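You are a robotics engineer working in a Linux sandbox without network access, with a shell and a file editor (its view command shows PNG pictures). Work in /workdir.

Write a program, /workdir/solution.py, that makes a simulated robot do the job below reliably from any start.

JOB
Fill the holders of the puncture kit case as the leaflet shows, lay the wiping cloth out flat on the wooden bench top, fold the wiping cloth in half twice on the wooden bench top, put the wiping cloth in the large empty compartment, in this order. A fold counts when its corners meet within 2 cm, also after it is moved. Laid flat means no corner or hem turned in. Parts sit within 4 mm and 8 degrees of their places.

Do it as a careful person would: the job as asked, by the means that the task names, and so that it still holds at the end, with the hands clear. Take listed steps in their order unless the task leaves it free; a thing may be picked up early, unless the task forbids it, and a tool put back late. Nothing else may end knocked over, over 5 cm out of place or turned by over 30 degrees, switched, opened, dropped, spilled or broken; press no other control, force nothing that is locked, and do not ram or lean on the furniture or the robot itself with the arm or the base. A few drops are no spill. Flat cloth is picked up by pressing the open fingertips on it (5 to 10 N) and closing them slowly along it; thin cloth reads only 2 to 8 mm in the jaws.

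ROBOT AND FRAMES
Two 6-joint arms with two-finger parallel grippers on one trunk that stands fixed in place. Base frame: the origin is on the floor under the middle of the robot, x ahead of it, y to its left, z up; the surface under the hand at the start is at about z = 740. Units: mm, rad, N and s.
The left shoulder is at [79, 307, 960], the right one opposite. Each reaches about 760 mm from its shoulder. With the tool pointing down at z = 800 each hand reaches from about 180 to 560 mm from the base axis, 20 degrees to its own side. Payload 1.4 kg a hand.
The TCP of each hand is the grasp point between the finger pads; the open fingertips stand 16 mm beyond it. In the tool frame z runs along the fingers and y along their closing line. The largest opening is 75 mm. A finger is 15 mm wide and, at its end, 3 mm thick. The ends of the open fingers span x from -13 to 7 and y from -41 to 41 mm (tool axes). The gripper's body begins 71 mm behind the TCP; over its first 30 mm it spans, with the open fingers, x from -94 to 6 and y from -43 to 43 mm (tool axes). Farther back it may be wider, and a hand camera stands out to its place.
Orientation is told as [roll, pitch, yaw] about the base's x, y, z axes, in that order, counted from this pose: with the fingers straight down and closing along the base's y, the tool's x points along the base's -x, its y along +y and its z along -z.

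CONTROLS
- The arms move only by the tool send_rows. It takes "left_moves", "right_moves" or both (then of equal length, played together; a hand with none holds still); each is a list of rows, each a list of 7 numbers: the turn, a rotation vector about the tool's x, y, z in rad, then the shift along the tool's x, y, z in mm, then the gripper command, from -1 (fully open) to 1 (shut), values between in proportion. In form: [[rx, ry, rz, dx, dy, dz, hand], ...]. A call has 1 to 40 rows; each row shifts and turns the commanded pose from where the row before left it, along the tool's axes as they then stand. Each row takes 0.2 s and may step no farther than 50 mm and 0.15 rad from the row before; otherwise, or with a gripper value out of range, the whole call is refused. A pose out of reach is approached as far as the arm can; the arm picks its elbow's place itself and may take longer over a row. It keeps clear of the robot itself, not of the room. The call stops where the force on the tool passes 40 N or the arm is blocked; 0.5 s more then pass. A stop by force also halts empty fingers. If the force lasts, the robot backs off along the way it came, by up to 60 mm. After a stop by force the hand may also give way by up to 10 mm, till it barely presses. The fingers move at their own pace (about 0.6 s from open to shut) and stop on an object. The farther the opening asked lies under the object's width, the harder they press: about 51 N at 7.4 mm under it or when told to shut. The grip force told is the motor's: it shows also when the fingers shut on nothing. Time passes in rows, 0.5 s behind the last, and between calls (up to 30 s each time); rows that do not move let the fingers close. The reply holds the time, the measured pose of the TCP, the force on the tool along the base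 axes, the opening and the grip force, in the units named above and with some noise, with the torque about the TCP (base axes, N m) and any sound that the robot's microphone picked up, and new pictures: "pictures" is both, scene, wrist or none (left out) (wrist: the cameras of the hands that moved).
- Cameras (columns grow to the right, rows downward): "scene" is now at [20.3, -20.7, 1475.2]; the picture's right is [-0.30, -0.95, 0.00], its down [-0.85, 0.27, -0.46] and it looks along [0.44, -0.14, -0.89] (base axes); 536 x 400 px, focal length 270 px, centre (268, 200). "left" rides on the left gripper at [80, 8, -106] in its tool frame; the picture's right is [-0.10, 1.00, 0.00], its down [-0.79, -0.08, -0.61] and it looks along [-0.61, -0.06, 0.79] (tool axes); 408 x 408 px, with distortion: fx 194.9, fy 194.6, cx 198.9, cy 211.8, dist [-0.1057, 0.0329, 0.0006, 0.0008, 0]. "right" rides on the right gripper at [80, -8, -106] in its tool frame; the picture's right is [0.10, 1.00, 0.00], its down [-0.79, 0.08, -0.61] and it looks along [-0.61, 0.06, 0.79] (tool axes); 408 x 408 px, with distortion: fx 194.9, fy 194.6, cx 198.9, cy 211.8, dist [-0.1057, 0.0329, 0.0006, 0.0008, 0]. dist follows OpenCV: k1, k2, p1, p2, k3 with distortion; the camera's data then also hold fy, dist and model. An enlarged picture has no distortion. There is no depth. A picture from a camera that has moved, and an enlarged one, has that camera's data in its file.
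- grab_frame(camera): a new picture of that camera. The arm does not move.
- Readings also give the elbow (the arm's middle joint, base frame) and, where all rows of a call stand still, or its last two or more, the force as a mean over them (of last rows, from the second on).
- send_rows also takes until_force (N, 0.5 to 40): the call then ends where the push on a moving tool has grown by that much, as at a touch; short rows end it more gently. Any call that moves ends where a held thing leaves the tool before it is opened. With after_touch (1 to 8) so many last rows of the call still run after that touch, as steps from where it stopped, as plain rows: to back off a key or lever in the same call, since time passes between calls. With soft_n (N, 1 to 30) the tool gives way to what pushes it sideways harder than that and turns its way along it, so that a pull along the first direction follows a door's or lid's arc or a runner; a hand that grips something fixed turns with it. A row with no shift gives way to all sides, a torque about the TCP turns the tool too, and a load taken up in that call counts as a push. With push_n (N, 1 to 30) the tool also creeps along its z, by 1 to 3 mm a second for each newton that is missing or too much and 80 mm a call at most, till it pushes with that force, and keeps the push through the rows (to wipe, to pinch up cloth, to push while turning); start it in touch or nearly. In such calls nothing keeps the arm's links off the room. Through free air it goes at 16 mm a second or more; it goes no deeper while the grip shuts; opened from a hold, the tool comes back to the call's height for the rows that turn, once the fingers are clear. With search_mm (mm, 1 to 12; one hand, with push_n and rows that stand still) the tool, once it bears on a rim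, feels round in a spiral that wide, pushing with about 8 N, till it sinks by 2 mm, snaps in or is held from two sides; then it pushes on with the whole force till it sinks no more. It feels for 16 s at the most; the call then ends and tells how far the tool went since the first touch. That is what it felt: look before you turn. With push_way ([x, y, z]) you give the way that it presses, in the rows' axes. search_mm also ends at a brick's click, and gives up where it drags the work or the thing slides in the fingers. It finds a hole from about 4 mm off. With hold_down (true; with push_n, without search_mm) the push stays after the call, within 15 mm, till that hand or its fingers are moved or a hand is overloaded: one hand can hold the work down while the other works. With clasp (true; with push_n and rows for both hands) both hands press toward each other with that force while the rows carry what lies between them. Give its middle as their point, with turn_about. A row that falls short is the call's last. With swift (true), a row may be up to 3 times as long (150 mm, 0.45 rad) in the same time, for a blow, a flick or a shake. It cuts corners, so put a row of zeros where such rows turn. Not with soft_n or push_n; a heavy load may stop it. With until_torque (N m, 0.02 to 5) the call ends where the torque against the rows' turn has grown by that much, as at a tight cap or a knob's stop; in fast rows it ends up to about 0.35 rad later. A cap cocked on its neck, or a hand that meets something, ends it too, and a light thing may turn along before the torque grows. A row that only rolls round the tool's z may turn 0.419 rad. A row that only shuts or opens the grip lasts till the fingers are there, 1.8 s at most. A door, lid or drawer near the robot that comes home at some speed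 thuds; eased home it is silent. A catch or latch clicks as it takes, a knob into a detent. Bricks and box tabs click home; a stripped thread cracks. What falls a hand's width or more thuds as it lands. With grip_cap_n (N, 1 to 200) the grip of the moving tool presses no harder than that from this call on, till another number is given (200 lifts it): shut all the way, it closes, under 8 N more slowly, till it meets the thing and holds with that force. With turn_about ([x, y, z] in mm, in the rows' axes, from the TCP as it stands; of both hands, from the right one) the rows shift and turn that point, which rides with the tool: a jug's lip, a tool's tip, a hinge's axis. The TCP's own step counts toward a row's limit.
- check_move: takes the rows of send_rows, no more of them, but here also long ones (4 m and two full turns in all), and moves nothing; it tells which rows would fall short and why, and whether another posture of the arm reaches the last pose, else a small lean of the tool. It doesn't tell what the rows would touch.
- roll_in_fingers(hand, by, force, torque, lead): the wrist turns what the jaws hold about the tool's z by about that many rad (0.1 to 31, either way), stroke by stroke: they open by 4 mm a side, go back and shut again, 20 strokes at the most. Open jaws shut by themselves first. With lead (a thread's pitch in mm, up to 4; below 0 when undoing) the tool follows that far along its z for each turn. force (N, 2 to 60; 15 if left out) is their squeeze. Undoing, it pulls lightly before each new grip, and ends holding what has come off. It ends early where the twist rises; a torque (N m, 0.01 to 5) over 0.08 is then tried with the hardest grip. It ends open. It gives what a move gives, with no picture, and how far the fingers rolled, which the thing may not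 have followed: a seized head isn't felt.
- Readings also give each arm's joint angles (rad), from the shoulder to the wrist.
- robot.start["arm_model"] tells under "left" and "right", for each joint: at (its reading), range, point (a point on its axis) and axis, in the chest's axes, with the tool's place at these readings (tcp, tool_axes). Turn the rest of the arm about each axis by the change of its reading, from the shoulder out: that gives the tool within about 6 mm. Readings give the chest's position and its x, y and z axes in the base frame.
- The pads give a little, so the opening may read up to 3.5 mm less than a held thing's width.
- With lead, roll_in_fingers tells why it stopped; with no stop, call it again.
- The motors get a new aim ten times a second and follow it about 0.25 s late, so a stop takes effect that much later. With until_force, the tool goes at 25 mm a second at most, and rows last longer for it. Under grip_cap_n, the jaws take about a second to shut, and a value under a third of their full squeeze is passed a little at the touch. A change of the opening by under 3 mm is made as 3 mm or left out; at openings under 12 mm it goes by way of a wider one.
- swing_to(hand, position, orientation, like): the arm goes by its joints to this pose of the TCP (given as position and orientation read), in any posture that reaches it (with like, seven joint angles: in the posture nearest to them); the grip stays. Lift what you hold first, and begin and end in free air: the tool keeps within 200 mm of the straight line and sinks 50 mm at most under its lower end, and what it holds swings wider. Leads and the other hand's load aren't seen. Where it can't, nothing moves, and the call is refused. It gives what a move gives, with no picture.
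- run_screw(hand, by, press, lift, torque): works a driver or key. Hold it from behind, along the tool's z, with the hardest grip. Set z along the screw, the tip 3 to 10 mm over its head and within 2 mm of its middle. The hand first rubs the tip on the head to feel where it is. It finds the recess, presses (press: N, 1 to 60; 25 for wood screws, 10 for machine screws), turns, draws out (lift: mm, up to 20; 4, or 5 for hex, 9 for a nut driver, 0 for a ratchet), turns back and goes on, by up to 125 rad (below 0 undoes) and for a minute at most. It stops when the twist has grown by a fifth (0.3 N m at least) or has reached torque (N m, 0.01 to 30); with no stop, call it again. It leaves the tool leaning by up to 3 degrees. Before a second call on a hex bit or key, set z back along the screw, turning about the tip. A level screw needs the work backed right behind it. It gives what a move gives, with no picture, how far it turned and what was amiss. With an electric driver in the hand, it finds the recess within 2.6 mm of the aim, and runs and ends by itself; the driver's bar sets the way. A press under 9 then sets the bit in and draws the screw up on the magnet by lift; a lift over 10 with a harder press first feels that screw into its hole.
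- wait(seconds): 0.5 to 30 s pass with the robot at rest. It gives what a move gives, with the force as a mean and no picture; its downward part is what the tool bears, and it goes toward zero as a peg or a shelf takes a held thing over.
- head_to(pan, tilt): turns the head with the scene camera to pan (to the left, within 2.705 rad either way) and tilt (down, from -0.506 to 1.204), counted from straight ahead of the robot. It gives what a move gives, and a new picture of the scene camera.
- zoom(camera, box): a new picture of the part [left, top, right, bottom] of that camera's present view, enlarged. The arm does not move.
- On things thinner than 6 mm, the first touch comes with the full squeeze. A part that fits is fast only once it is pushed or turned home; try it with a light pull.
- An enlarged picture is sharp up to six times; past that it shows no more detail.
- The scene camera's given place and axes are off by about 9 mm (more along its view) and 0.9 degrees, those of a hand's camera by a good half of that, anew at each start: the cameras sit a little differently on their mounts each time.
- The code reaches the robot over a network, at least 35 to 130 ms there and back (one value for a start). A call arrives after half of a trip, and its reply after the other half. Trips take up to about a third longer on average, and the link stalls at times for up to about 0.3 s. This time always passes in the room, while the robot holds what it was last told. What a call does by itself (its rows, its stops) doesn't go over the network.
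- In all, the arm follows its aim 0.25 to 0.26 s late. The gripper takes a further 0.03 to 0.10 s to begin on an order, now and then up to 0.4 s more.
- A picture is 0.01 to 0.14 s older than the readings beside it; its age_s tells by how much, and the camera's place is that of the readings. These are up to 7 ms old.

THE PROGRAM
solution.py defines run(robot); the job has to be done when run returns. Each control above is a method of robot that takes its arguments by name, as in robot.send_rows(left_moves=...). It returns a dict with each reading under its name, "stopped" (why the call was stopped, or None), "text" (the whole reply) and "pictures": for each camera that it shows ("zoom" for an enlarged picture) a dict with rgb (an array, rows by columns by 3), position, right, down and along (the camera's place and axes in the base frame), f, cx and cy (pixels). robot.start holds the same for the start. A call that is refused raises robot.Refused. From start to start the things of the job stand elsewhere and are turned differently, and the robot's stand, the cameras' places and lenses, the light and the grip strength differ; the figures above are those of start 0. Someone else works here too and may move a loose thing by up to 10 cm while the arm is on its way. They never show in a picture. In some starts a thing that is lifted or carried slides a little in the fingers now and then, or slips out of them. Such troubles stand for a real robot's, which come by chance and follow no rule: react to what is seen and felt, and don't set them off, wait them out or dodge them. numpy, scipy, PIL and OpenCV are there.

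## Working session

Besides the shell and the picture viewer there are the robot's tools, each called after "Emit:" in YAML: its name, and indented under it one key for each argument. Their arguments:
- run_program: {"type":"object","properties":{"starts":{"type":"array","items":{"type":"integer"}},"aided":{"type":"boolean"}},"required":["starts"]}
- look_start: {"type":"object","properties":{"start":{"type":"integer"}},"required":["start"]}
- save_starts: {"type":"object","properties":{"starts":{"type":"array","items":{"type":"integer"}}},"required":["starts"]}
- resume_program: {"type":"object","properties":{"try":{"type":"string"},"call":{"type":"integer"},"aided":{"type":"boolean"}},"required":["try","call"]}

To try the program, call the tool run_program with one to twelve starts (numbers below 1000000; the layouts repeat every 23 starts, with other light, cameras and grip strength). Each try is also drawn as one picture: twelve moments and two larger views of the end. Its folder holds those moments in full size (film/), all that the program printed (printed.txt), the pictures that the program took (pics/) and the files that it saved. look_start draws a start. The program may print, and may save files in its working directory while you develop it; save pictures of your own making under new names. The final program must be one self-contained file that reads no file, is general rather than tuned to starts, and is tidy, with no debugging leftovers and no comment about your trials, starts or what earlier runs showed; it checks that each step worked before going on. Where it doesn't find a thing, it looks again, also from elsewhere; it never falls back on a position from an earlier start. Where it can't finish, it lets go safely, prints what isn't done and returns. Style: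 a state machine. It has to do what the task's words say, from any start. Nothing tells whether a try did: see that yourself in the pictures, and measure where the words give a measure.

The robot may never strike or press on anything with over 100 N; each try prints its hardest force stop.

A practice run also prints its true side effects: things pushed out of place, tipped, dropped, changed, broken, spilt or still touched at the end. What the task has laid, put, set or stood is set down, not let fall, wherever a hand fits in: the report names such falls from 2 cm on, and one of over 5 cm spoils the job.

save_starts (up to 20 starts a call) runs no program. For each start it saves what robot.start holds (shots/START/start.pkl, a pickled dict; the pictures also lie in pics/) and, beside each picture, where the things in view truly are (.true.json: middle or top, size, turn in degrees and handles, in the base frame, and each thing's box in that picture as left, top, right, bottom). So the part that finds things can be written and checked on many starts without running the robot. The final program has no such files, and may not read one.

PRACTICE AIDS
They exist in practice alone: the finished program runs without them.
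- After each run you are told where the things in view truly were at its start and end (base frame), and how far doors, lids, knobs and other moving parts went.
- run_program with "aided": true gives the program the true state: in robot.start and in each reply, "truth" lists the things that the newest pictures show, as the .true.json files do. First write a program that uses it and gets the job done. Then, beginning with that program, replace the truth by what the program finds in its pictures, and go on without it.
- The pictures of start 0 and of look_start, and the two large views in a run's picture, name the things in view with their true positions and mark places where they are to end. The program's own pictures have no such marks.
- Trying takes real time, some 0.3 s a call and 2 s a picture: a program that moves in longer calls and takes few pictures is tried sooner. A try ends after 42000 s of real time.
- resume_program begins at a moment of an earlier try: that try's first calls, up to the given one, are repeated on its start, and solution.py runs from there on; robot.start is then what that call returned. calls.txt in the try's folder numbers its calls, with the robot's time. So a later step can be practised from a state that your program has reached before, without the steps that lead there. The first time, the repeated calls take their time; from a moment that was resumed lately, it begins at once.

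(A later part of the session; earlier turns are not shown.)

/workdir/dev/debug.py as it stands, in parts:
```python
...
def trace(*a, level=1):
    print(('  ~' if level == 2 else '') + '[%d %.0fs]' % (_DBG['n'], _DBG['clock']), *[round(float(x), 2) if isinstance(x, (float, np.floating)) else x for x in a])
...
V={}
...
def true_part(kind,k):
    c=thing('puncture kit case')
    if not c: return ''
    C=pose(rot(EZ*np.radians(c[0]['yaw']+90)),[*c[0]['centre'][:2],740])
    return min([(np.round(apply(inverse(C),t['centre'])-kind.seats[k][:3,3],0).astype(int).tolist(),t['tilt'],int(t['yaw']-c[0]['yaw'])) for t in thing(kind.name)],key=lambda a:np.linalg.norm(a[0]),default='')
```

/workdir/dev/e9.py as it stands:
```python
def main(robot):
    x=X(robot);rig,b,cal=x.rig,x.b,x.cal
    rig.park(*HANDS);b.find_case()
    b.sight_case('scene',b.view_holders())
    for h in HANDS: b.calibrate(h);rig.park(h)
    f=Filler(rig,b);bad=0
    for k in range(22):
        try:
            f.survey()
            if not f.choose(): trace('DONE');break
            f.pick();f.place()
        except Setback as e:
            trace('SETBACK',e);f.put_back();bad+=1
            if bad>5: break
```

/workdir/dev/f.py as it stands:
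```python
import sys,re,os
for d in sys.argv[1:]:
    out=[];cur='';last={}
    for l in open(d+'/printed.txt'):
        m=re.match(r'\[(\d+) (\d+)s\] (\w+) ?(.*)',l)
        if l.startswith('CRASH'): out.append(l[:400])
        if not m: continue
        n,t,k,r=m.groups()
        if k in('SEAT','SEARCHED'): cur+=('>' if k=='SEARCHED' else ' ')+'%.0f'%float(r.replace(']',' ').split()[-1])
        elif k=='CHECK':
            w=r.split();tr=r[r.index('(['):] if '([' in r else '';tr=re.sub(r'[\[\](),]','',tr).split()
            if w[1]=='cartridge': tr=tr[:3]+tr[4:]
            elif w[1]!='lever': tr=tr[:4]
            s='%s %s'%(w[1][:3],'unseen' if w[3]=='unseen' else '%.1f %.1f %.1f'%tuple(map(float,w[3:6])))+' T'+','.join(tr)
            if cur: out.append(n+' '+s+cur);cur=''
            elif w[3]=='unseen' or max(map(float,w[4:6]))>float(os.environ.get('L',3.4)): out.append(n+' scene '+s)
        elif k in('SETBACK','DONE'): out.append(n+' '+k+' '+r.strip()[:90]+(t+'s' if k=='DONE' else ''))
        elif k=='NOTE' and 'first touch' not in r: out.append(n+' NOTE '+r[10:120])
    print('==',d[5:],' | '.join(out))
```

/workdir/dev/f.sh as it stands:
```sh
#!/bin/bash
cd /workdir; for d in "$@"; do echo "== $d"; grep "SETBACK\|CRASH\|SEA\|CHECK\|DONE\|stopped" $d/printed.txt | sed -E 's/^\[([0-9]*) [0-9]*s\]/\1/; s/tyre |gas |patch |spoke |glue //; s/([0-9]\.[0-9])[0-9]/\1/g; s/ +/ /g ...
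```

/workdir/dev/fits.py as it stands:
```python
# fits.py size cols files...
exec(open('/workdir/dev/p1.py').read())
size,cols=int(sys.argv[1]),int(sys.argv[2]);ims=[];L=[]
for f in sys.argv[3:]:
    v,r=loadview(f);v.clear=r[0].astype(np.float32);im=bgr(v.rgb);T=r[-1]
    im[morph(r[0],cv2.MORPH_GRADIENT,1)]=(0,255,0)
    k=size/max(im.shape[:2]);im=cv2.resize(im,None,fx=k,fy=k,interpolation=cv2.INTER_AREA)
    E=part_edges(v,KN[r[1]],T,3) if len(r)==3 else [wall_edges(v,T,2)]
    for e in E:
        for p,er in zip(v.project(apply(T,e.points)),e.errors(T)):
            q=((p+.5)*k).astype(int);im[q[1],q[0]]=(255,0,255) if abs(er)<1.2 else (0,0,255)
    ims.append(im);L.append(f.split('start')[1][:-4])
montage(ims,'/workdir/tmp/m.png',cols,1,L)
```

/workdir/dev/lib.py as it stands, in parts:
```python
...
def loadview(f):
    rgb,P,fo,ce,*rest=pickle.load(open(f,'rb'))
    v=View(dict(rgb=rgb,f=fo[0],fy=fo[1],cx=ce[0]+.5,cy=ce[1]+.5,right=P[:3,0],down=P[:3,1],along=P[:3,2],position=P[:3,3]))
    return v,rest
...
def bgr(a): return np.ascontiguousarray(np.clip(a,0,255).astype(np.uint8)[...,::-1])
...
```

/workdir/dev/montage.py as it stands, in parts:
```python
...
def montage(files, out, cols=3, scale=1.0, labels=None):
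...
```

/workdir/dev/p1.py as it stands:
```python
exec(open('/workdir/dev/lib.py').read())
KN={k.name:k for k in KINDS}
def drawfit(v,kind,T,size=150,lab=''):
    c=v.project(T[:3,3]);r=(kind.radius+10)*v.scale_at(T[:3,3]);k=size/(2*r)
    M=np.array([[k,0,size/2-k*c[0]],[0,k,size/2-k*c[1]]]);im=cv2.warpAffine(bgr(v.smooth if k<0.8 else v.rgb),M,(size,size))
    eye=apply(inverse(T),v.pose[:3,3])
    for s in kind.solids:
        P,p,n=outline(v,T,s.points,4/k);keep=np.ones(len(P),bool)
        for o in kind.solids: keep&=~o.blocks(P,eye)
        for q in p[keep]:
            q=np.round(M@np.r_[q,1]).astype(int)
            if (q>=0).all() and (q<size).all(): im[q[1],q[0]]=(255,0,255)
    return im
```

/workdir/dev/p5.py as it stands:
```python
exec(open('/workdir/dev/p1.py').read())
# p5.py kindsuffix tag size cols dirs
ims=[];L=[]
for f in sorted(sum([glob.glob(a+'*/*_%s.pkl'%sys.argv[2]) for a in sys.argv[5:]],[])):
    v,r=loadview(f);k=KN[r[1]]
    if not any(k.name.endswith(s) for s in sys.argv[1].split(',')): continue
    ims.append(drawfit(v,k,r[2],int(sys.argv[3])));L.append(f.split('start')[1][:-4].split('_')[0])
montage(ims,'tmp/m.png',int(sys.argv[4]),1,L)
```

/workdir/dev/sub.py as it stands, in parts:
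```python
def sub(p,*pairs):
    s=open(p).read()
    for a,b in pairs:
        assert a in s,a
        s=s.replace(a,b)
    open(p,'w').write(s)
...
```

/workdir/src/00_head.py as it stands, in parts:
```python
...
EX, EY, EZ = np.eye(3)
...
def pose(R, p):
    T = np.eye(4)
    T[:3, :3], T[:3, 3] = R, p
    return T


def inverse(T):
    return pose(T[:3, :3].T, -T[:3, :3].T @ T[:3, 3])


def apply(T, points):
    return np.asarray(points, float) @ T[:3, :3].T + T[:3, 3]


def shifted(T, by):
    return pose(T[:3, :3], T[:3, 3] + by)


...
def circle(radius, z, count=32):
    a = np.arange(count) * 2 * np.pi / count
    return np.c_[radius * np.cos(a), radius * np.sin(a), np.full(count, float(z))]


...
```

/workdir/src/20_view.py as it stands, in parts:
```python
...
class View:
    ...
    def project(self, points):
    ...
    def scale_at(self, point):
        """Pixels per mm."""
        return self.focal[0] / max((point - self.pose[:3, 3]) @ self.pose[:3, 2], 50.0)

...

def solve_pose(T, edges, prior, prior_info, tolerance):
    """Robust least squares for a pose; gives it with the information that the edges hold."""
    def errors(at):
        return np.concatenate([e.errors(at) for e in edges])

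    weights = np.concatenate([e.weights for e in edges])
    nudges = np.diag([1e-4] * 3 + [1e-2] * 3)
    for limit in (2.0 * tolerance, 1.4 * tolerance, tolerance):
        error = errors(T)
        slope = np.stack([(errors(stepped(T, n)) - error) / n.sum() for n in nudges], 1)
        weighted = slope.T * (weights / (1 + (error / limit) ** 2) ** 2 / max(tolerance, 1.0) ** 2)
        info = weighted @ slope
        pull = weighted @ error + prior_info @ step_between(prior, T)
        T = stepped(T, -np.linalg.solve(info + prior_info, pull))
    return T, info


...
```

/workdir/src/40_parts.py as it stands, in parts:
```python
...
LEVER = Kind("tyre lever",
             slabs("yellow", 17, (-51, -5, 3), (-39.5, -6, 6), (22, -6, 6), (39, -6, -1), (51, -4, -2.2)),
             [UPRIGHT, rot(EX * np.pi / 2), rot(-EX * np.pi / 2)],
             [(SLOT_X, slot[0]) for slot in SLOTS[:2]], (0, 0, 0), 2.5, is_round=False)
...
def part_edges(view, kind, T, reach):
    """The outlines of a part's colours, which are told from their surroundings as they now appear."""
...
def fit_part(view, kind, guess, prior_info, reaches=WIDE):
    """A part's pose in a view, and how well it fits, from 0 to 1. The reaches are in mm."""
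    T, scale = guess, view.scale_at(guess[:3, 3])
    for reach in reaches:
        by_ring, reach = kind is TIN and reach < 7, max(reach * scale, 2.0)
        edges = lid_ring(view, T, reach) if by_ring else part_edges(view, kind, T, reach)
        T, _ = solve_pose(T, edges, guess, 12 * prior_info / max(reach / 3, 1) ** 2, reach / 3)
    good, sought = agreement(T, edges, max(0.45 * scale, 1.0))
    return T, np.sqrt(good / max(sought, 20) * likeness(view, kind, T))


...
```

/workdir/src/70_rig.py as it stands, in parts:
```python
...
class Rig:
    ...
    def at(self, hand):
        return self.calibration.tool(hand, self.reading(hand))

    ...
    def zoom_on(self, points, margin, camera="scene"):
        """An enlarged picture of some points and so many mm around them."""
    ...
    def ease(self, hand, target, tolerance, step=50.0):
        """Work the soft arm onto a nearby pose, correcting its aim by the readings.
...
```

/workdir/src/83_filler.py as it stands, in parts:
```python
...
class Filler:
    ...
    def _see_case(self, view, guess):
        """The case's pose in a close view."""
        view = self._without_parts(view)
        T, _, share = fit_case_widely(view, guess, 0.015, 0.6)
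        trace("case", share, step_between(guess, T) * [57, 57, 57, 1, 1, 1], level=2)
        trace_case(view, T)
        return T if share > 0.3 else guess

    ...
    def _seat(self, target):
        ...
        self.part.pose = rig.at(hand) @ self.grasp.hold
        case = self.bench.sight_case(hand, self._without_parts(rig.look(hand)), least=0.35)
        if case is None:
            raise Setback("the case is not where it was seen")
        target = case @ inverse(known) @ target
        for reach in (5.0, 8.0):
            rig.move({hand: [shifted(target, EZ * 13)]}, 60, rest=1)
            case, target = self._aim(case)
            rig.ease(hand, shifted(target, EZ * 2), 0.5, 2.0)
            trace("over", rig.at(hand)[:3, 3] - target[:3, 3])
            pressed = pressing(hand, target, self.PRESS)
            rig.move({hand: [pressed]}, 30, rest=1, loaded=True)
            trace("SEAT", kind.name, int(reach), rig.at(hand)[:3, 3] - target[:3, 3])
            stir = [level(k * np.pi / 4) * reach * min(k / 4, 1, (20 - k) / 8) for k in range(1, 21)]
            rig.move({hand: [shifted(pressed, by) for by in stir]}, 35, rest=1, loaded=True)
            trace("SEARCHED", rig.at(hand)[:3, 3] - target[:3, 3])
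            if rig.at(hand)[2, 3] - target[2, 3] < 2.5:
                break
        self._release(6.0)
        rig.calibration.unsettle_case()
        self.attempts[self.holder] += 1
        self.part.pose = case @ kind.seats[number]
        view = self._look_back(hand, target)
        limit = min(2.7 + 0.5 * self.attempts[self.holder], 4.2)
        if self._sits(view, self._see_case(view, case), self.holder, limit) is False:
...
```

Emit:
run_program:
  starts: [0,9,12,16,18,21]
  aided: true

```text
start 0: the program ran to its end; ended at 608 s after 448 calls; force stops 0; side effects: none; picture: runs/030_start0/film.png
truly, at the start (base frame, mm): puncture kit case middle [422.0, -237.0, 751.0], turned -80.0 degrees; tyre lever middle [430.0, 115.0, 754.0], turned -154.0 degrees; tyre lever middle [375.0, 1.0, 755.0], turned -99.0 degrees; gas cartridge middle [381.0, 44.0, 760.0], turned -99.0 degrees; gas cartridge middle [368.0, -45.0, 760.0], turned -99.0 degrees; patch tin middle [240.0, -18.0, 760.0], turned -99.0 degrees; spoke key middle [251.0, 51.0, 757.0], turned -99.0 degrees; glue bottle middle [305.0, 110.0, 775.0], turned -87.0 degrees; wiping cloth middle [620.0, 58.0, 755.0], its own corners [[685.0, 81.0, 741.0], [686.0, 8.0, 741.0], [523.0, 1.0, 743.0], [595.0, 186.0, 741.0]], 31% lying open; large empty compartment top [516.0, -221.0, 744.0], turned -80.0 degrees; torch middle [439.0, 594.0, 970.0], turned 1.0 degrees; puncture parts board middle [319.0, 31.0, 746.0], turned -99.0 degrees
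truly, at the end (base frame, mm): puncture kit case middle [422.0, -237.0, 751.0], turned -80.0 degrees; tyre lever middle [354.0, -226.0, 750.0], turned -81.0 degrees; tyre lever middle [347.0, -179.0, 750.0], turned -81.0 degrees; gas cartridge middle [362.0, -271.0, 755.0], turned -80.0 degrees; gas cartridge middle [368.0, -317.0, 755.0], turned -80.0 degrees; patch tin middle [256.0, -204.0, 755.0], turned -120.0 degrees; spoke key middle [268.0, -272.0, 752.0], turned 172.0 degrees; glue bottle middle [277.0, -330.0, 770.0], turned -162.0 degrees; wiping cloth middle [620.0, 58.0, 755.0], its own corners [[685.0, 81.0, 741.0], [686.0, 8.0, 741.0], [523.0, 1.0, 743.0], [595.0, 186.0, 741.0]], 31% lying open; wooden bench top top [590.0, -400.0, 740.0], turned -90.0 degrees; large empty compartment top [516.0, -221.0, 744.0], turned -80.0 degrees; torch middle [439.0, 594.0, 970.0], turned 1.0 degrees

start 9: the program ran to its end; ended at 749 s after 537 calls; force stops 0; side effects: none; picture: runs/030_start9/film.png
truly, at the start (base frame, mm): puncture kit case middle [404.0, -262.0, 751.0], turned -75.0 degrees; tyre lever middle [338.0, 110.0, 755.0], turned -113.0 degrees; tyre lever middle [380.0, 3.0, 755.0], turned -90.0 degrees; gas cartridge middle [520.0, 53.0, 751.0], turned -37.0 degrees; gas cartridge middle [355.0, -43.0, 760.0], turned 90.0 degrees; patch tin middle [266.0, -28.0, 760.0], turned -91.0 degrees; spoke key middle [451.0, -41.0, 755.0], turned -16.0 degrees; glue bottle middle [238.0, 167.0, 753.0], turned 0.0 degrees; wiping cloth middle [643.0, 116.0, 757.0], its own corners [[665.0, 154.0, 741.0], [726.0, 106.0, 741.0], [583.0, 24.0, 742.0], [556.0, 221.0, 741.0]], 31% lying open; wooden bench top top [590.0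, -400.0, 740.0], turned -90.0 degrees; large empty compartment top [497.0, -237.0, 744.0], turned -75.0 degrees; puncture parts board middle [320.0, 25.0, 746.0], turned -90.0 degrees
truly, at the end (base frame, mm): puncture kit case middle [404.0, -262.0, 751.0], turned -75.0 degrees; tyre lever middle [336.0, -257.0, 750.0], turned -75.0 degrees; tyre lever middle [324.0, -213.0, 750.0], turned -75.0 degrees; gas cartridge middle [348.0, -302.0, 755.0], turned 105.0 degrees; gas cartridge middle [360.0, -346.0, 755.0], turned -75.0 degrees; patch tin middle [235.0, -243.0, 755.0], turned -85.0 degrees; spoke key middle [253.0, -312.0, 752.0], turned -28.0 degrees; glue bottle middle [268.0, -370.0, 770.0], turned 6.0 degrees; wiping cloth middle [643.0, 116.0, 757.0], its own corners [[665.0, 154.0, 741.0], [726.0, 106.0, 741.0], [583.0, 24.0, 742.0], [556.0, 221.0, 741.0]], 31% lying open; wooden bench top top [590.0, -400.0, 740.0], turned -90.0 degrees; large empty compartment top [497.0, -237.0, 744.0], turned -75.0 degrees; torch middle [439.0, 594.0, 970.0], turned 1.0 degrees

start 12: the program ran to its end; ended at 668 s after 500 calls; force stops 0; side effects: none; picture: runs/030_start12/film.png
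truly, at the start (base frame, mm): puncture kit case middle [449.0, -153.0, 751.0], turned -73.0 degrees; tyre lever middle [380.0, 193.0, 755.0], turned -90.0 degrees; tyre lever middle [380.0, 103.0, 755.0], turned -90.0 degrees; gas cartridge middle [380.0, 147.0, 760.0], turned -90.0 degrees; gas cartridge middle [380.0, 57.0, 760.0], turned -90.0 degrees; patch tin middle [250.0, 64.0, 760.0], turned -90.0 degrees; spoke key middle [250.0, 134.0, 757.0], turned -90.0 degrees; glue bottle middle [257.0, 246.0, 753.0], turned 180.0 degrees; wiping cloth middle [610.0, 206.0, 755.0], its own corners [[632.0, 230.0, 741.0], [674.0, 159.0, 741.0], [527.0, 148.0, 743.0], [554.0, 328.0, 741.0]], 30% lying open; wooden bench top top [590.0, -300.0, 740.0], turned -90.0 degrees; large empty compartment top [541.0, -125.0, 744.0], turned -73.0 degrees; puncture parts board middle [320.0, 125.0, 746.0], turned -90.0 degrees
truly, at the end (base frame, mm): puncture kit case middle [449.0, -153.0, 751.0], turned -73.0 degrees; tyre lever middle [378.0, -149.0, 750.0], turned -73.0 degrees; tyre lever middle [367.0, -106.0, 750.0], turned -74.0 degrees; gas cartridge middle [405.0, -239.0, 755.0], turned -73.0 degrees; gas cartridge middle [395.0, -195.0, 755.0], turned -73.0 degrees; patch tin middle [281.0, -141.0, 755.0], turned -123.0 degrees; spoke key middle [300.0, -208.0, 752.0], turned -149.0 degrees; glue bottle middle [319.0, -265.0, 770.0], turned -16.0 degrees; wiping cloth middle [610.0, 206.0, 755.0], its own corners [[632.0, 230.0, 741.0], [674.0, 159.0, 741.0], [527.0, 148.0, 743.0], [554.0, 328.0, 741.0]], 30% lying open; wooden bench top top [590.0, -300.0, 740.0], turned -90.0 degrees; large empty compartment top [541.0, -125.0, 744.0], turned -73.0 degrees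; puncture parts board middle [320.0, 125.0, 746.0], turned -90.0 degrees; torch middle [439.0, 694.0, 970.0], turned 1.0 degrees

start 16: the program ran to its end; ended at 1107 s after 757 calls; force stops 0; side effects: none; picture: runs/030_start16/film.png
truly, at the start (base frame, mm): puncture kit case middle [447.0, -62.0, 751.0], turned -83.0 degrees; tyre lever middle [403.0, 330.0, 751.0], turned -84.0 degrees; tyre lever middle [404.0, 203.0, 755.0], turned -87.0 degrees; gas cartridge middle [363.0, 248.0, 760.0], turned -102.0 degrees; gas cartridge middle [406.0, 156.0, 760.0], turned -87.0 degrees; patch tin middle [306.0, 145.0, 760.0], turned -5.0 degrees; spoke key middle [273.0, 228.0, 757.0], turned -87.0 degrees; glue bottle middle [270.0, 287.0, 775.0], turned -87.0 degrees; wiping cloth middle [612.0, 313.0, 753.0], its own corners [[631.0, 343.0, 743.0], [674.0, 288.0, 741.0], [513.0, 229.0, 741.0], [529.0, 422.0, 741.0]], 34% lying open; wooden bench top top [590.0, -200.0, 740.0], turned -90.0 degrees; large empty compartment top [542.0, -51.0, 744.0], turned -83.0 degrees; puncture parts board middle [343.0, 222.0, 746.0], turned -87.0 degrees
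truly, at the end (base frame, mm): puncture kit case middle [447.0, -62.0, 751.0], turned -83.0 degrees; tyre lever middle [379.0, -47.0, 750.0], turned -83.0 degrees; tyre lever middle [373.0, -1.0, 750.0], turned -84.0 degrees; gas cartridge middle [391.0, -137.0, 757.0], turned -84.0 degrees; gas cartridge middle [384.0, -91.0, 755.0], turned -83.0 degrees; patch tin middle [283.0, -18.0, 755.0], turned -26.0 degrees; spoke key middle [291.0, -89.0, 756.0], turned -158.0 degrees; glue bottle middle [297.0, -147.0, 770.0], turned 136.0 degrees; wiping cloth middle [612.0, 313.0, 753.0], its own corners [[631.0, 343.0, 743.0], [674.0, 288.0, 741.0], [513.0, 229.0, 741.0], [529.0, 422.0, 741.0]], 34% lying open; wooden bench top top [590.0, -200.0, 740.0], turned -90.0 degrees; large empty compartment top [542.0, -51.0, 744.0], turned -83.0 degrees; puncture parts board middle [343.0, 222.0, 746.0], turned -88.0 degrees

start 18: the program ran to its end; ended at 755 s after 539 calls; force stops 0; side effects: none; picture: runs/030_start18/film.png
truly, at the start (base frame, mm): puncture kit case middle [446.0, -235.0, 751.0], turned 96.0 degrees; tyre lever middle [417.0, 121.0, 751.0], turned -80.0 degrees; tyre lever middle [401.0, -4.0, 755.0], turned -90.0 degrees; gas cartridge middle [401.0, 40.0, 760.0], turned -90.0 degrees; gas cartridge middle [416.0, -50.0, 760.0], turned -89.0 degrees; patch tin middle [280.0, -66.0, 760.0], turned 153.0 degrees; spoke key middle [314.0, 18.0, 757.0], turned -87.0 degrees; glue bottle middle [291.0, 154.0, 753.0], turned 1.0 degrees; wiping cloth middle [609.0, 126.0, 755.0], its own corners [[681.0, 136.0, 741.0], [662.0, 65.0, 741.0], [499.0, 109.0, 743.0], [626.0, 236.0, 727.0]], 30% lying open; wooden bench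 top top [590.0, -400.0, 740.0], turned -90.0 degrees; large empty compartment top [350.0, -246.0, 744.0], turned 96.0 degrees; puncture parts board middle [341.0, 18.0, 746.0], turned -90.0 degrees
truly, at the end (base frame, mm): puncture kit case middle [446.0, -235.0, 751.0], turned 96.0 degrees; tyre lever middle [515.0, -250.0, 750.0], turned 97.0 degrees; tyre lever middle [520.0, -295.0, 750.0], turned 96.0 degrees; gas cartridge middle [508.0, -205.0, 755.0], turned 96.0 degrees; gas cartridge middle [504.0, -158.0, 755.0], turned 96.0 degrees; patch tin middle [609.0, -279.0, 755.0], turned -13.0 degrees; spoke key middle [603.0, -209.0, 752.0], turned -135.0 degrees; glue bottle middle [596.0, -151.0, 770.0], turned 68.0 degrees; wiping cloth middle [609.0, 126.0, 755.0], its own corners [[681.0, 136.0, 741.0], [662.0, 65.0, 741.0], [499.0, 109.0, 743.0], [626.0, 236.0, 727.0]], 30% lying open; wooden bench top top [590.0, -400.0, 740.0], turned -90.0 degrees; large empty compartment top [350.0, -246.0, 744.0], turned 96.0 degrees; torch middle [439.0, 594.0, 970.0], turned 1.0 degrees

start 21: the program ran to its end; ended at 622 s after 428 calls; force stops 0; side effects: none; picture: runs/030_start21/film.png
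truly, at the start (base frame, mm): puncture kit case middle [356.0, -215.0, 751.0], turned -87.0 degrees; tyre lever middle [309.0, 179.0, 754.0], turned 17.0 degrees; tyre lever middle [309.0, 54.0, 755.0], turned -95.0 degrees; gas cartridge middle [313.0, 97.0, 760.0], turned -95.0 degrees; gas cartridge middle [338.0, 3.0, 760.0], turned -101.0 degrees; patch tin middle [177.0, 26.0, 760.0], turned -95.0 degrees; spoke key middle [198.0, 103.0, 757.0], turned 41.0 degrees; glue bottle middle [225.0, 152.0, 775.0], turned -173.0 degrees; wiping cloth middle [576.0, 206.0, 759.0], its own corners [[622.0, 229.0, 741.0], [639.0, 157.0, 741.0], [488.0, 156.0, 744.0], [541.0, 276.0, 692.0]], 26% lying open; wooden bench top top [540.0, -350.0, 740.0], turned -90.0 degrees; large empty compartment top [452.0, -210.0, 744.0], turned -87.0 degrees; puncture parts board middle [251.0, 80.0, 746.0], turned -95.0 degrees
truly, at the end (base frame, mm): puncture kit case middle [356.0, -215.0, 751.0], turned -87.0 degrees; tyre lever middle [291.0, -195.0, 750.0], turned -87.0 degrees; tyre lever middle [289.0, -149.0, 753.0], turned -87.0 degrees; gas cartridge middle [292.0, -242.0, 755.0], turned -87.0 degrees; gas cartridge middle [295.0, -287.0, 755.0], turned -87.0 degrees; patch tin middle [177.0, 26.0, 760.0], turned -95.0 degrees; spoke key middle [198.0, 103.0, 757.0], turned 41.0 degrees; glue bottle middle [225.0, 152.0, 775.0], turned -173.0 degrees; wiping cloth middle [576.0, 206.0, 759.0], its own corners [[622.0, 229.0, 741.0], [639.0, 157.0, 741.0], [488.0, 156.0, 744.0], [541.0, 276.0, 692.0]], 26% lying open; wooden bench top top [540.0, -350.0, 740.0], turned -90.0 degrees; large empty compartment top [452.0, -210.0, 744.0], turned -87.0 degrees; puncture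 parts board middle [251.0, 80.0, 746.0], turned -95.0 degrees
```

```bash
cd /workdir && python3 dev/f.py runs/030*
```

```text
== 030_start0 110 lev 1.0 1.4 0.3 T2,1,0,0,-1 4>4 1>1 | 208 lev 1.1 1.6 0.2 T1,0,0,0,-1 3>3 2>-0 | 262 car 0.7 0.5 2.5 T1,0,0,0 -2>-2 | 306 car 0.8 1.3 0.2 T-1,0,0,0 -1>-1 | 356 tin 1.0 0.9 0.4 T0,0,0,0 0>0 | 396 key 0.8 0.9 0.3 T1,1,0,0 -0>0 | 441 bot 0.7 1.6 0.0 T-1,2,0,0 -1>-1 | 448 DONE 608s
== 030_start12 104 lev 1.0 5.2 1.1 T6,0,3,4,-1 4>4 4>4 | 104 SETBACK the tyre lever does not sit in its holder | 153 lev 1.0 1.4 0.7 T2,0,0,0,-1 1>-0 | 171 SETBACK the tyre lever was not gripped | 222 lev 1.1 1.6 0.4 T-1,1,0,0,0 -1>-1 | 267 car 0.7 0.8 2.5 T2,-1,0,0 -1>-2 | 317 car 0.8 2.8 0.5 T-1,0,0,0 -1>-1 | 360 tin 0.9 1.1 0.6 T1,0,0,0 0>0 | 408 key 0.8 1.9 0.8 T0,0,0,0 5>-0 | 493 bot 0.8 0.8 0.9 T1,-1,0,0 -0>-1 | 500 DONE 668s
== 030_start16 84 lev 1.0 0.9 0.4 T1,-1,0,0,-1 -1>-1 | 146 lev 0.8 8.8 83.4 T7,2,7,26,6 9>8 12>11 | 146 SETBACK the tyre lever does not sit in its holder | 190 lev 1.1 0.6 0.2 T0,-1,0,0,0 0>0 | 234 car 0.8 1.8 0.1 T1,0,0,0 -2>-2 | 272 car 0.8 1.0 1.9 T3,0,2,0 0>0 | 317 tin 0.8 1.5 0.3 T0,-1,0,0 -1>-1 | 363 key 0.6 2.3 0.5 T0,-2,0,0 -3>-3 | 370 scene key unseen T0,-2,0,0 | 433 key unseen T2,-1,0,0 3>3 3>3 | 440 scene key unseen T2,-1,0,0 | 483 key 0.5 1.1 3.7 T1,-2,0,0 -1>-2 | 490 scene key unseen T1,-2,0,0 | 536 key unseen T1,-3,4,15 1>1 | 543 scene key unseen T1,-3,4,15 | 576 key unseen T1,-3,0,0 -3>-3 | 583 scene key unseen T1,-3,0,0 | 597 SETBACK the spoke key was not gripped | 624 SETBACK the spoke key was not gripped | 625 NOTE stopped in row 3 (right hand): the held thing left the tool; the commanded pose is now the measured one | 704 key unseen T0,1,4,18 4>4 4>3 | 750 bot 0.6 2.6 1.4 T-1,2,0,0 -4>-4 | 757 DONE 1106s
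== 030_start18 104 lev 1.0 0.9 0.5 T-1,-2,0,0,0 1>1 | 113 SETBACK the tyre lever is not where it was seen | 199 lev 1.0 0.9 0.6 T-1,-1,0,0,1 0>0 | 273 car 0.8 2.2 0.3 T2,0,0,0 1>-1 | 338 car 0.8 1.0 1.0 T1,-2,0,0 -2>-2 | 386 tin 0.6 2.4 1.5 T1,0,0,0 0>-0 | 459 key 0.7 1.0 0.3 T-1,0,0,0 4>4 1>1 | 532 bot 0.7 0.7 0.3 T0,0,0,0 -4>-4 | 539 DONE 755s
== 030_start21 81 lev 1.0 2.4 0.9 T3,0,3,3,0 2>2 | 104 NOTE {'right hand out of reach, approached as far as the arm can': "row 21 (row 21: the arm would meet the robot's  | 104 SETBACK a move was stopped: right hand out of reach, approached as far as the arm can: row 21 (row | 138 NOTE {'right hand out of reach, approached as far as the arm can': "row 22 (row 22: the arm would meet the robot's  | 138 SETBACK a move was stopped: right hand out of reach, approached as far as the arm can: row 22 (row | 181 NOTE {'right hand out of reach, approached as far as the arm can': "row 23 (row 23: the arm would meet the robot's  | 181 SETBACK a move was stopped: right hand out of reach, approached as far as the arm can: row 23 (row | 253 lev 1.0 5.0 1.7 T5,1,3,4,-1 4>4 4>4 | 253 SETBACK the tyre lever does not sit in its holder | 303 lev 1.1 1.1 0.3 T2,0,0,0,0 2>1 | 348 car 0.7 1.1 1.9 T1,-1,0,0 -1>-1 | 392 car 0.7 0.7 0.3 T2,0,0,0 -2>-1 | 410 SETBACK there is no way to grip the patch tin | 428 SETBACK there is no way to grip the patch tin
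== 030_start9 81 lev 1.0 1.6 0.3 T2,-1,0,0,0 1>1 | 123 lev 1.1 1.6 0.2 T2,0,0,0,0 1>1 | 201 car 0.6 0.6 2.2 T2,-1,0,180 -1>-0 | 269 car 0.8 1.6 0.3 T2,-1,0,0 -1>-1 | 316 tin 1.0 1.2 0.2 T0,1,0,0 1>0 | 364 NOTE {'right hand out of reach, approached as far as the arm can': "row 3 (row 3: the arm would meet the robot's bo | 365 NOTE {'right hand out of reach, approached as far as the arm can': "row 1 (row 1: the arm would meet the robot's bo | 370 key 0.8 1.5 6.4 T0,0,5,19 2>2 | 370 SETBACK the spoke key does not sit in its holder | 417 key 0.8 1.2 1.0 T0,0,0,0 -2>-2 | 424 scene key 0.6 4.5 1.7 T0,0,0,0 | 461 key 0.7 2.2 0.3 T-1,0,0,0 -1>-2 | 530 bot 0.8 2.2 0.6 T-1,-1,0,0 -2>-2 | 537 DONE 748s
```

```bash
cd /workdir && grep -v "lag\|ease\|fits" runs/030_start12/printed.txt | sed -n '/survey/,/SETBACK/p' | head -26 | cut -c1-170; python3 dev/fits.py 330 5 $(ls runs/030_start12/00[4-9]*_{look,hold,case}.pkl | sort | sed -n 2,6p)
```

```text
[47 48s] survey [('ver', 373, 98, 0.78), ('ver', 372, 187, 0.67), ('dge', 370, 52, 0.7), ('dge', 371, 142, 0.59), ('tin', 241, 60, 0.9), ('key', 241, 130, 0.72), ('tle', 
[49 61s] look tyre lever 1.05 [-1.41  0.71 -2.4 ] [-0.    0.    0.02] 0.0
[52 70s] look tyre lever 1.05 [-1.48  2.17  4.72] [-0.    0.01 -0.01] 0.01
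[52 70s] GRASP tyre lever right 1.48 yaw -0.01 tilt 0.2 sway 0.0
[61 80s] gripped 17.2 17.0 [0.79 0.29 3.5 ]
[64 82s] hold 0.91 0.91 [-0.7  -0.14 -0.41] 0.28 17.2
[64 82s] PLACE 0.53 []
[67 86s] sight right 1.0 3.12 [ 0.56  0.1  -0.23 -0.81  0.08 -0.47]
[69 87s] hold 0.85 0.84 [ 0.64 -0.03 -3.08] 0.69 17.2
  ~[69 87s] case 0.98 [-0.05  0.06  0.03 -0.   -0.17  0.11]
[85 103s] over [0.36 0.22 7.41]
[86 104s] SEAT tyre lever 5 [ 0.39 -1.05  3.61]
[87 109s] SEARCHED [ 0.33 -0.53  3.62]
[89 110s] hold 0.91 0.91 [ 0.79 -0.09  0.18] 0.28 17.2
  ~[89 110s] case 0.97 [-0.21 -0.    0.02  0.13  0.11  0.51]
[97 118s] over [ 0.53 -0.12  3.65]
[98 119s] SEAT tyre lever 8 [ 0.48 -0.73  3.62]
[99 124s] SEARCHED [0.87 1.17 4.5 ]
  ~[104 129s] case 0.91 [-0.38  0.35 -0.06  0.78 -0.84 -1.31]
[104 129s] CHECK tyre lever 3.2 0.98 5.24 1.14 ([6, 0, 3], 4, -1)
[104 129s] SETBACK the tyre lever does not sit in its holder
[111 134s] survey [('ver', 362, -108, 0.97), ('ver', 372, 188, 0.68), ('dge', 370, 52, 0.63), ('dge', 371, 142, 0.6), ('tin', 241, 60, 0.9), ('key', 241, 130, 0.71), ('tl
[113 144s] look tyre lever 0.97 [-1.2   0.84  3.09] [-0.09 -0.07  0.01] 0.1
[115 149s] look tyre lever 1.04 [-0.33 -0.88  1.55] [ 0.04 -0.03 -0.  ] 0.05
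[115 149s] GRASP tyre lever right 1.02 yaw 0.28 tilt -0.0 sway 0.0
[124 160s] gripped 17.4 17.0 [1.17 0.35 0.61]
```

View /workdir/tmp/m.png

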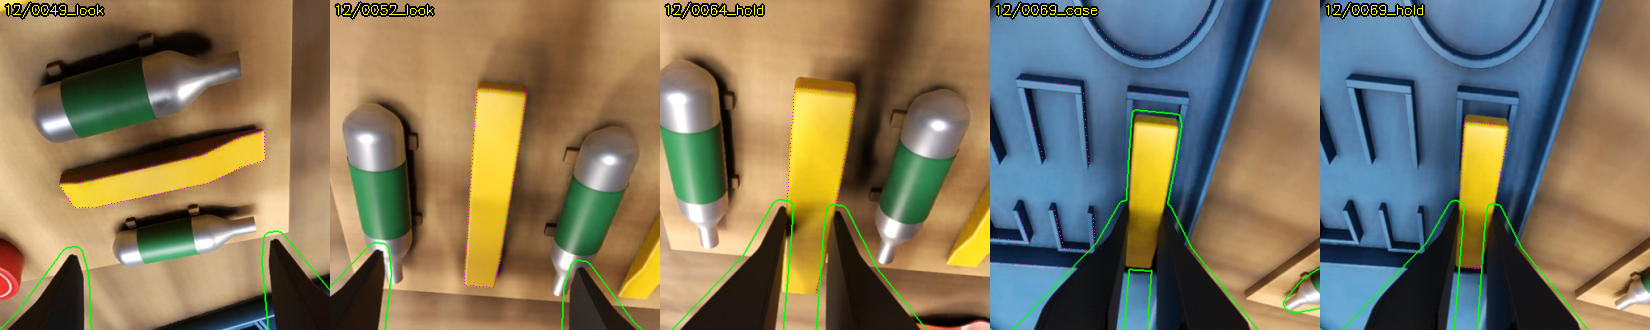

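```bash
cd /workdir && cat > tmp/s.py <<'E'
exec(open('dev/sub.py').read())
sub('src/20_view.py',
('''def solve_pose(T, edges, prior, prior_info, tolerance):
    """Robust least squares for a pose; gives it with the information that the edges hold."""
    def errors(at):
        return np.concatenate([e.errors(at) for e in edges])
''','''def solve_pose(T, edges, prior, prior_info, tolerance, swelling=False):
    """Robust least squares for a pose; gives it with the information that the edges hold.

    With swelling, an outline that appears thicker or thinner all round does not count against a pose.
    """
    def errors(at):
        return np.concatenate([e.errors(at) for e in edges])
'''),
('''        weighted = slope.T * (weights / (1 + (error / limit) ** 2) ** 2 / max(tolerance, 1.0) ** 2)
''','''        trust = weights / (1 + (error / limit) ** 2) ** 2 / max(tolerance, 1.0) ** 2
        slope -= swelling * (trust @ slope) / (trust.sum() + 1)
        weighted = slope.T * trust
'''))
sub('src/40_parts.py',
('''reach / 3, 1) ** 2, reach / 3)
    good''','''reach / 3, 1) ** 2, reach / 3, not by_ring)
    good'''))
sub('src/83_filler.py',
('''            rig.ease(hand, shifted(target, EZ * 2), 0.5, 2.0)
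            trace("over", rig.at(hand)[:3, 3] - target[:3, 3])
''','''            trace_seat(self, "hover", case, target)
            rig.ease(hand, shifted(target, EZ * 9), 0.5, 2.0)
            trace_seat(self, "near", case, target)
            rig.ease(hand, shifted(target, EZ * 2), 0.5, 2.0)
            trace_seat(self, "over", case, target)
'''),
('''            stir = [''','''            trace_seat(self, "pressed", case, target)
            stir = ['''),
('''            if rig.at(hand)[2, 3] - target[2, 3] < 2.5:''','''            trace_seat(self, "stirred", case, target)
            if rig.at(hand)[2, 3] - target[2, 3] < 2.5:'''))
E
python3 tmp/s.py; cat >> dev/debug.py <<'E'
def trace_seat(f,tag,case,target):
    if not V.get('seat'): return
    rig,h=f.rig,f.grasp.hand;k,n=f.holder;T=rig.at(h)@f.grasp.hold;keep=f.part.pose;f.part.pose=T
    v=rig.zoom_on(apply(T,k.corners),45,h);C=f._see_case(v,case);f.part.pose=keep
    s=k.seats[n][:3,3];trace('PH',k.name[-3:],tag,'read',np.round(apply(inverse(case),T[:3,3])-s,1),'cam',np.round(apply(inverse(C),T[:3,3])-s,1),'true',true_part(k,n)[:2])
E
echo "V['seat']=1" > tmp/v.py; sed 's/range(22)/range(4)/' dev/e9.py > tmp/e9.py; dev/build.sh dev/x.py tmp/v.py tmp/e9.py
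python3 dev/p5.py key check 150 10 runs/030_start16 ; cp tmp/m.png tmp/m1.png; python3 dev/fits.py 230 7 $(ls runs/030_start9/0{1[3-9],20}*_{look,hold}.pkl runs/030_start9/0201_check.pkl | sort)
```

```text
ls: cannot access 'runs/030_start9/020*_look.pkl': No such file or directory
ls: cannot access 'runs/030_start9/020*_hold.pkl': No such file or directory
```

Emit:
run_program:
  starts: [0,12]
  aided: true

```text
start 0: the program ran to its end; ended at 316 s after 248 calls; force stops 0; side effects: none; picture: runs/031_start0/film.png
truly, at the start (base frame, mm): puncture kit case middle [422.0, -237.0, 751.0], turned -80.0 degrees; tyre lever middle [430.0, 115.0, 754.0], turned -154.0 degrees; tyre lever middle [375.0, 1.0, 755.0], turned -99.0 degrees; gas cartridge middle [381.0, 44.0, 760.0], turned -99.0 degrees; gas cartridge middle [368.0, -45.0, 760.0], turned -99.0 degrees; patch tin middle [240.0, -18.0, 760.0], turned -99.0 degrees; spoke key middle [251.0, 51.0, 757.0], turned -99.0 degrees; glue bottle middle [305.0, 110.0, 775.0], turned -87.0 degrees; wiping cloth middle [620.0, 58.0, 755.0], its own corners [[685.0, 81.0, 741.0], [686.0, 8.0, 741.0], [523.0, 1.0, 743.0], [595.0, 186.0, 741.0]], 31% lying open; large empty compartment top [516.0, -221.0, 744.0], turned -80.0 degrees; torch middle [439.0, 594.0, 970.0], turned 1.0 degrees; puncture parts board middle [319.0, 31.0, 746.0], turned -99.0 degrees
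truly, at the end (base frame, mm): puncture kit case middle [422.0, -237.0, 751.0], turned -80.0 degrees; tyre lever middle [354.0, -225.0, 750.0], turned -81.0 degrees; tyre lever middle [347.0, -180.0, 750.0], turned -80.0 degrees; gas cartridge middle [381.0, 44.0, 760.0], turned -99.0 degrees; gas cartridge middle [362.0, -271.0, 755.0], turned -80.0 degrees; patch tin middle [240.0, -18.0, 760.0], turned -99.0 degrees; spoke key middle [251.0, 51.0, 757.0], turned -99.0 degrees; glue bottle middle [305.0, 110.0, 775.0], turned -87.0 degrees; wiping cloth middle [620.0, 58.0, 755.0], its own corners [[685.0, 81.0, 741.0], [686.0, 8.0, 741.0], [523.0, 1.0, 743.0], [595.0, 186.0, 741.0]], 31% lying open; wooden bench top top [590.0, -400.0, 740.0], turned -90.0 degrees; large empty compartment top [516.0, -221.0, 744.0], turned -80.0 degrees; puncture parts board middle [319.0, 31.0, 746.0], turned -99.0 degrees; torch middle [439.0, 594.0, 970.0], turned 1.0 degrees

start 12: the program ran to its end; ended at 334 s after 291 calls; force stops 0; side effects: none; picture: runs/031_start12/film.png
truly, at the start (base frame, mm): puncture kit case middle [449.0, -153.0, 751.0], turned -73.0 degrees; tyre lever middle [380.0, 193.0, 755.0], turned -90.0 degrees; tyre lever middle [380.0, 103.0, 755.0], turned -90.0 degrees; gas cartridge middle [380.0, 147.0, 760.0], turned -90.0 degrees; gas cartridge middle [380.0, 57.0, 760.0], turned -90.0 degrees; patch tin middle [250.0, 64.0, 760.0], turned -90.0 degrees; spoke key middle [250.0, 134.0, 757.0], turned -90.0 degrees; glue bottle middle [257.0, 246.0, 753.0], turned 180.0 degrees; wiping cloth middle [610.0, 206.0, 755.0], its own corners [[632.0, 230.0, 741.0], [674.0, 159.0, 741.0], [527.0, 148.0, 743.0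], [554.0, 328.0, 741.0]], 30% lying open; wooden bench top top [590.0, -300.0, 740.0], turned -90.0 degrees; large empty compartment top [541.0, -125.0, 744.0], turned -73.0 degrees; puncture parts board middle [320.0, 125.0, 746.0], turned -90.0 degrees
truly, at the end (base frame, mm): puncture kit case middle [450.0, -153.0, 751.0], turned -73.0 degrees; tyre lever middle [379.0, -150.0, 750.0], turned -73.0 degrees; tyre lever middle [367.0, -106.0, 750.0], turned -73.0 degrees; gas cartridge middle [380.0, 147.0, 760.0], turned -90.0 degrees; gas cartridge middle [380.0, 57.0, 760.0], turned -90.0 degrees; patch tin middle [250.0, 64.0, 760.0], turned -90.0 degrees; spoke key middle [250.0, 134.0, 757.0], turned -90.0 degrees; glue bottle middle [257.0, 246.0, 753.0], turned 180.0 degrees; wiping cloth middle [610.0, 206.0, 755.0], its own corners [[632.0, 230.0, 741.0], [674.0, 159.0, 741.0], [527.0, 148.0, 743.0], [554.0, 328.0, 741.0]], 30% lying open; wooden bench top top [590.0, -300.0, 740.0], turned -90.0 degrees; large empty compartment top [541.0, -125.0, 744.0], turned -73.0 degrees; puncture parts board middle [320.0, 125.0, 746.0], turned -90.0 degrees; torch middle [439.0, 694.0, 970.0], turned 1.0 degrees; puncture kit leaflet middle [870.0, -120.0, 873.0], turned -81.0 degrees
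```

```bash
cd /workdir && for s in 0 12; do grep "PH\|] hold\|CRASH" runs/031_start$s/printed.txt | sed -E 's/^\[[0-9]* [0-9]*s\] //; s/ +/ /g; s/,//g; s/PH //' | head -32 | cut -c1-100; done
```

```text
hold 0.92 0.92 [ 0.02 -0.62 0.02] 0.19 17.3
hold 0.92 0.92 [-0.01 0.28 -0.07] 0.54 17.3
ver hover read [ 1.3 1.4 16.6] cam [ 1.3 1.4 16.6] true ([4 2 17] 1)
ver near read [ 0. -0.3 8.8] cam [ 0.1 -0.1 8.8] true ([2 0 9] 1)
ver over read [-0.1 0.1 1.6] cam [-0.2 -0.4 1.5] true ([2 0 2] 1)
ver pressed read [ 0.1 -0.1 0.1] cam [ 0.1 -0.4 0.1] true ([2 0 1] 1)
ver stirred read [-0.2 0.6 0.3] cam [ 0.1 -0.9 0.4] true ([2 0 0] 1)
hold 0.84 0.84 [0.62 0.53 0.23] 0.15 17.3
hold 0.98 0.98 [-0.21 -0.2 -0.18] 0.28 17.3
hold 0.97 0.97 [-0.47 0.09 -0.14] 0.13 17.3
ver hover read [ 0.3 -0.4 15. ] cam [ 0.4 -0.4 15.1] true ([1 0 13] 2)
ver near read [-0.3 -0.4 9.5] cam [ 0.3 -0.7 9.3] true ([1 0 7] 2)
ver over read [0.1 0.5 4.6] cam [ 0.4 -0.3 5.5] true ([1 0 3] 3)
ver pressed read [0.2 0.2 4.7] cam [ 0.4 -0.3 5.5] true ([1 0 3] 3)
ver stirred read [0.2 0.4 4.6] cam [ 0.1 -0.2 5.6] true ([1 0 3] 3)
hold 0.88 0.88 [ 0.04 -0.14 0.03] 0.35 17.3
ver hover read [-1.3 -0.5 10. ] cam [-1.4 -0.5 10.1] true ([0 0 7] 3)
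ver near read [0.2 0.2 9.4] cam [ 0.4 -0.3 9.5] true ([2 -1 7] 4)
ver over read [0.2 0.2 2.4] cam [ 0.3 -0.5 3.2] true ([1 0 1] 1)
ver pressed read [0.3 0.2 1.6] cam [ 0.2 -0.3 2.4] true ([1 0 0] 0)
ver stirred read [0.7 0.3 1.6] cam [0.4 0.3 2.2] true ([1 1 1] 1)
hold 0.77 0.77 [-0.33 0.13 -0.12] 0.12 21.2
hold 0.67 0.67 [-0. 0.17 -0.06] 0.07 21.2
dge hover read [ 1.7 0.5 15.1] cam [ 1.7 0.3 15. ] true ([2 1 17] 1)
dge near read [-0.1 0.1 8.5] cam [-0.1 0.3 7.7] true ([0 0 10] 1)
dge over read [-0.2 -0.3 2.9] cam [-0. -0.4 2.7] true ([0 0 5] 1)
dge pressed read [ 0.4 -0.1 -2.1] cam [ 0.7 -0.4 -2.1] true ([0 0 0] 1)
dge stirred read [ 1. -0.1 -2.3] cam [ 0.7 -0.5 -2.1] true ([1 0 0] 1)
hold 0.61 0.49 [ 8.05 -0.4 8.17] 22.14 17.2
hold 0.58 0.58 [ 0.03 -0.02 0.01] 0.1 16.9
ver hover read [ 4.6 -0.9 15.1] cam [ 4.6 -0.9 15.1] true ([-30 -1 19] 14)
ver near read [0.3 0.5 8.4] cam [ 0.8 -0.2 7. ] true ([-34 -1 15] 10)
ver over read [-0.4 -0.1 1.9] cam [-0.2 -0.5 0.6] true ([-36 0 11] 4)
ver pressed read [-4.3 -1.1 -4.4] cam [-3.7 -1.9 -5.4] true ([-39 -1 8] 1)
ver stirred read [-5.8 -1.5 -5. ] cam [-4.7 -3.1 -6. ] true ([-40 -3 9] 2)
hold 0.95 0.95 [-0.79 -0.12 -0.15] 0.17 17.4
hold 0.93 0.93 [0.25 0.03 0.01] 0.04 17.4
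ver hover read [ 2.5 0.3 14.3] cam [ 2.5 0.3 14.4] true ([5 0 15] 1)
ver near read [-0.3 0.3 9.6] cam [-0.1 -0.2 9.4] true ([2 0 10] 1)
ver over read [ 0.4 -0.2 3.2] cam [0. 0.1 2.4] true ([3 0 3] 1)
ver pressed read [-0.6 0.3 -0.6] cam [-0.5 0.1 -0.9] true ([2 0 0] 1)
ver stirred read [-0.4 -0.5 -0.3] cam [-0.4 -0.1 -0.6] true ([2 0 0] 1)
hold 0.81 0.81 [ 1.37 -0.27 0.3 ] 0.45 17.2
hold 0.81 0.81 [-0.42 0.04 -0.11] 0.2 16.9
ver hover read [ 0.6 -1.2 14.2] cam [ 0.9 -1.4 14.1] true ([4 -2 14] 0)
ver near read [-0.3 0.2 8.6] cam [ 0. -0.1 8. ] true ([3 -1 9] 0)
ver over read [ 1.3 -0.2 5. ] cam [ 1.6 -0. 5.3] true ([4 0 5] 1)
ver pressed read [ 1. -0.2 2.1] cam [ 1.6 -0.2 2.6] true ([5 -1 3] 4)
ver stirred read [ 1.3 -0.4 1.8] cam [ 2.4 -0.6 2. ] true ([5 -1 3] 4)
hold 0.95 0.95 [-2.02 -0.27 -0.25] 0.61 17.4
hold 0.98 0.98 [-0.08 0.13 -0.05] 0.21 17.4
ver hover read [-0.3 -0.8 15.5] cam [-0.4 -0.8 15.5] true ([0 -1 15] 1)
ver near read [-0.5 -0. 8.9] cam [-0.7 1.1 8.5] true ([-1 1 9] 1)
ver over read [-0.8 0. 2.6] cam [-0.6 0.8 2.4] true ([-1 1 2] 1)
ver pressed read [-0.1 0.1 -0.2] cam [-0.5 0.7 0.3] true ([-1 1 0] 0)
ver stirred read [ 0.2 0.6 -0. ] cam [-0.5 0.8 0.4] true ([-1 1 0] 1)
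```

View /workdir/tmp/m.png

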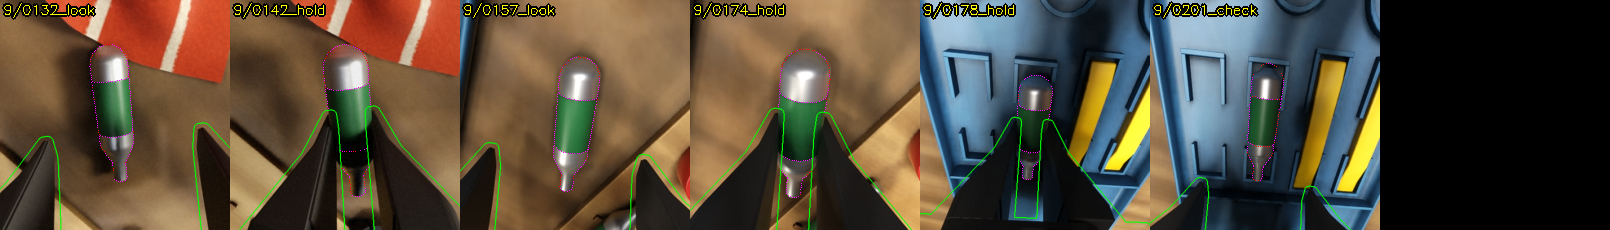

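View /workdir/tmp/m1.png

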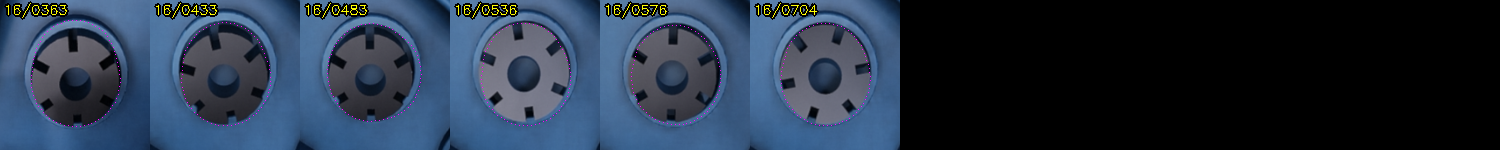

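```bash
cd /workdir && grep -v "lag\|ease\|fits" runs/031_start12/printed.txt | grep "look\|GRASP\|gripped" | head -5 | cut -c1-150; cat > tmp/q.py <<'E'
exec(open('/workdir/dev/p1.py').read())
ims=[];L=[]
fs=sorted(glob.glob('runs/031_start12/*_hold.pkl'))
for f in [fs[0]]:
    v,r=loadview(f);ims.append(drawfit(v,LEVER,r[2],240));L.append(f[-13:-9])
for f in [fs[2],fs[4],fs[7]]:
    v,r=loadview(f);v.clear=r[0].astype(np.float32);T=r[2];E=part_edges(v,LEVER,T,4)
    for x in (-50,50):
        c=v.project(apply(T,[x,0,0]));k=240/(26*v.scale_at(apply(T,[x,0,0])));M=np.array([[k,0,120-k*c[0]],[0,k,120-k*c[1]]]);im=cv2.warpAffine(bgr(v.rgb),M,(240,240))
        for e in E:
            for q in v.project(apply(T,e.points)): cv2.circle(im,tuple(np.round(M@np.r_[q,1]).astype(int).tolist()),1,(255,0,255),-1)
        ims.append(im);L.append(f[-13:-9]+' %d'%x)
montage(ims,'tmp/m.png',7,1,L)
E
python3 tmp/q.py
```

```text
[48 58s] look tyre lever 1.04 [-1.48  1.15 -2.33] [0. 0. 0.] 0.01
[51 67s] look tyre lever 0.59 [-13.21  -1.34   0.59] [ 0.   -0.   -0.01] 0.01
[51 67s] GRASP tyre lever right 1.26 yaw -0.0 tilt 0.1 sway -0.0
[57 74s] gripped 17.2 17.0 [0.34 0.89 4.16]
[108 129s] look tyre lever 0.96 [-2.3   1.27  8.65] [-0.1  -0.08  0.01] 0.09
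```

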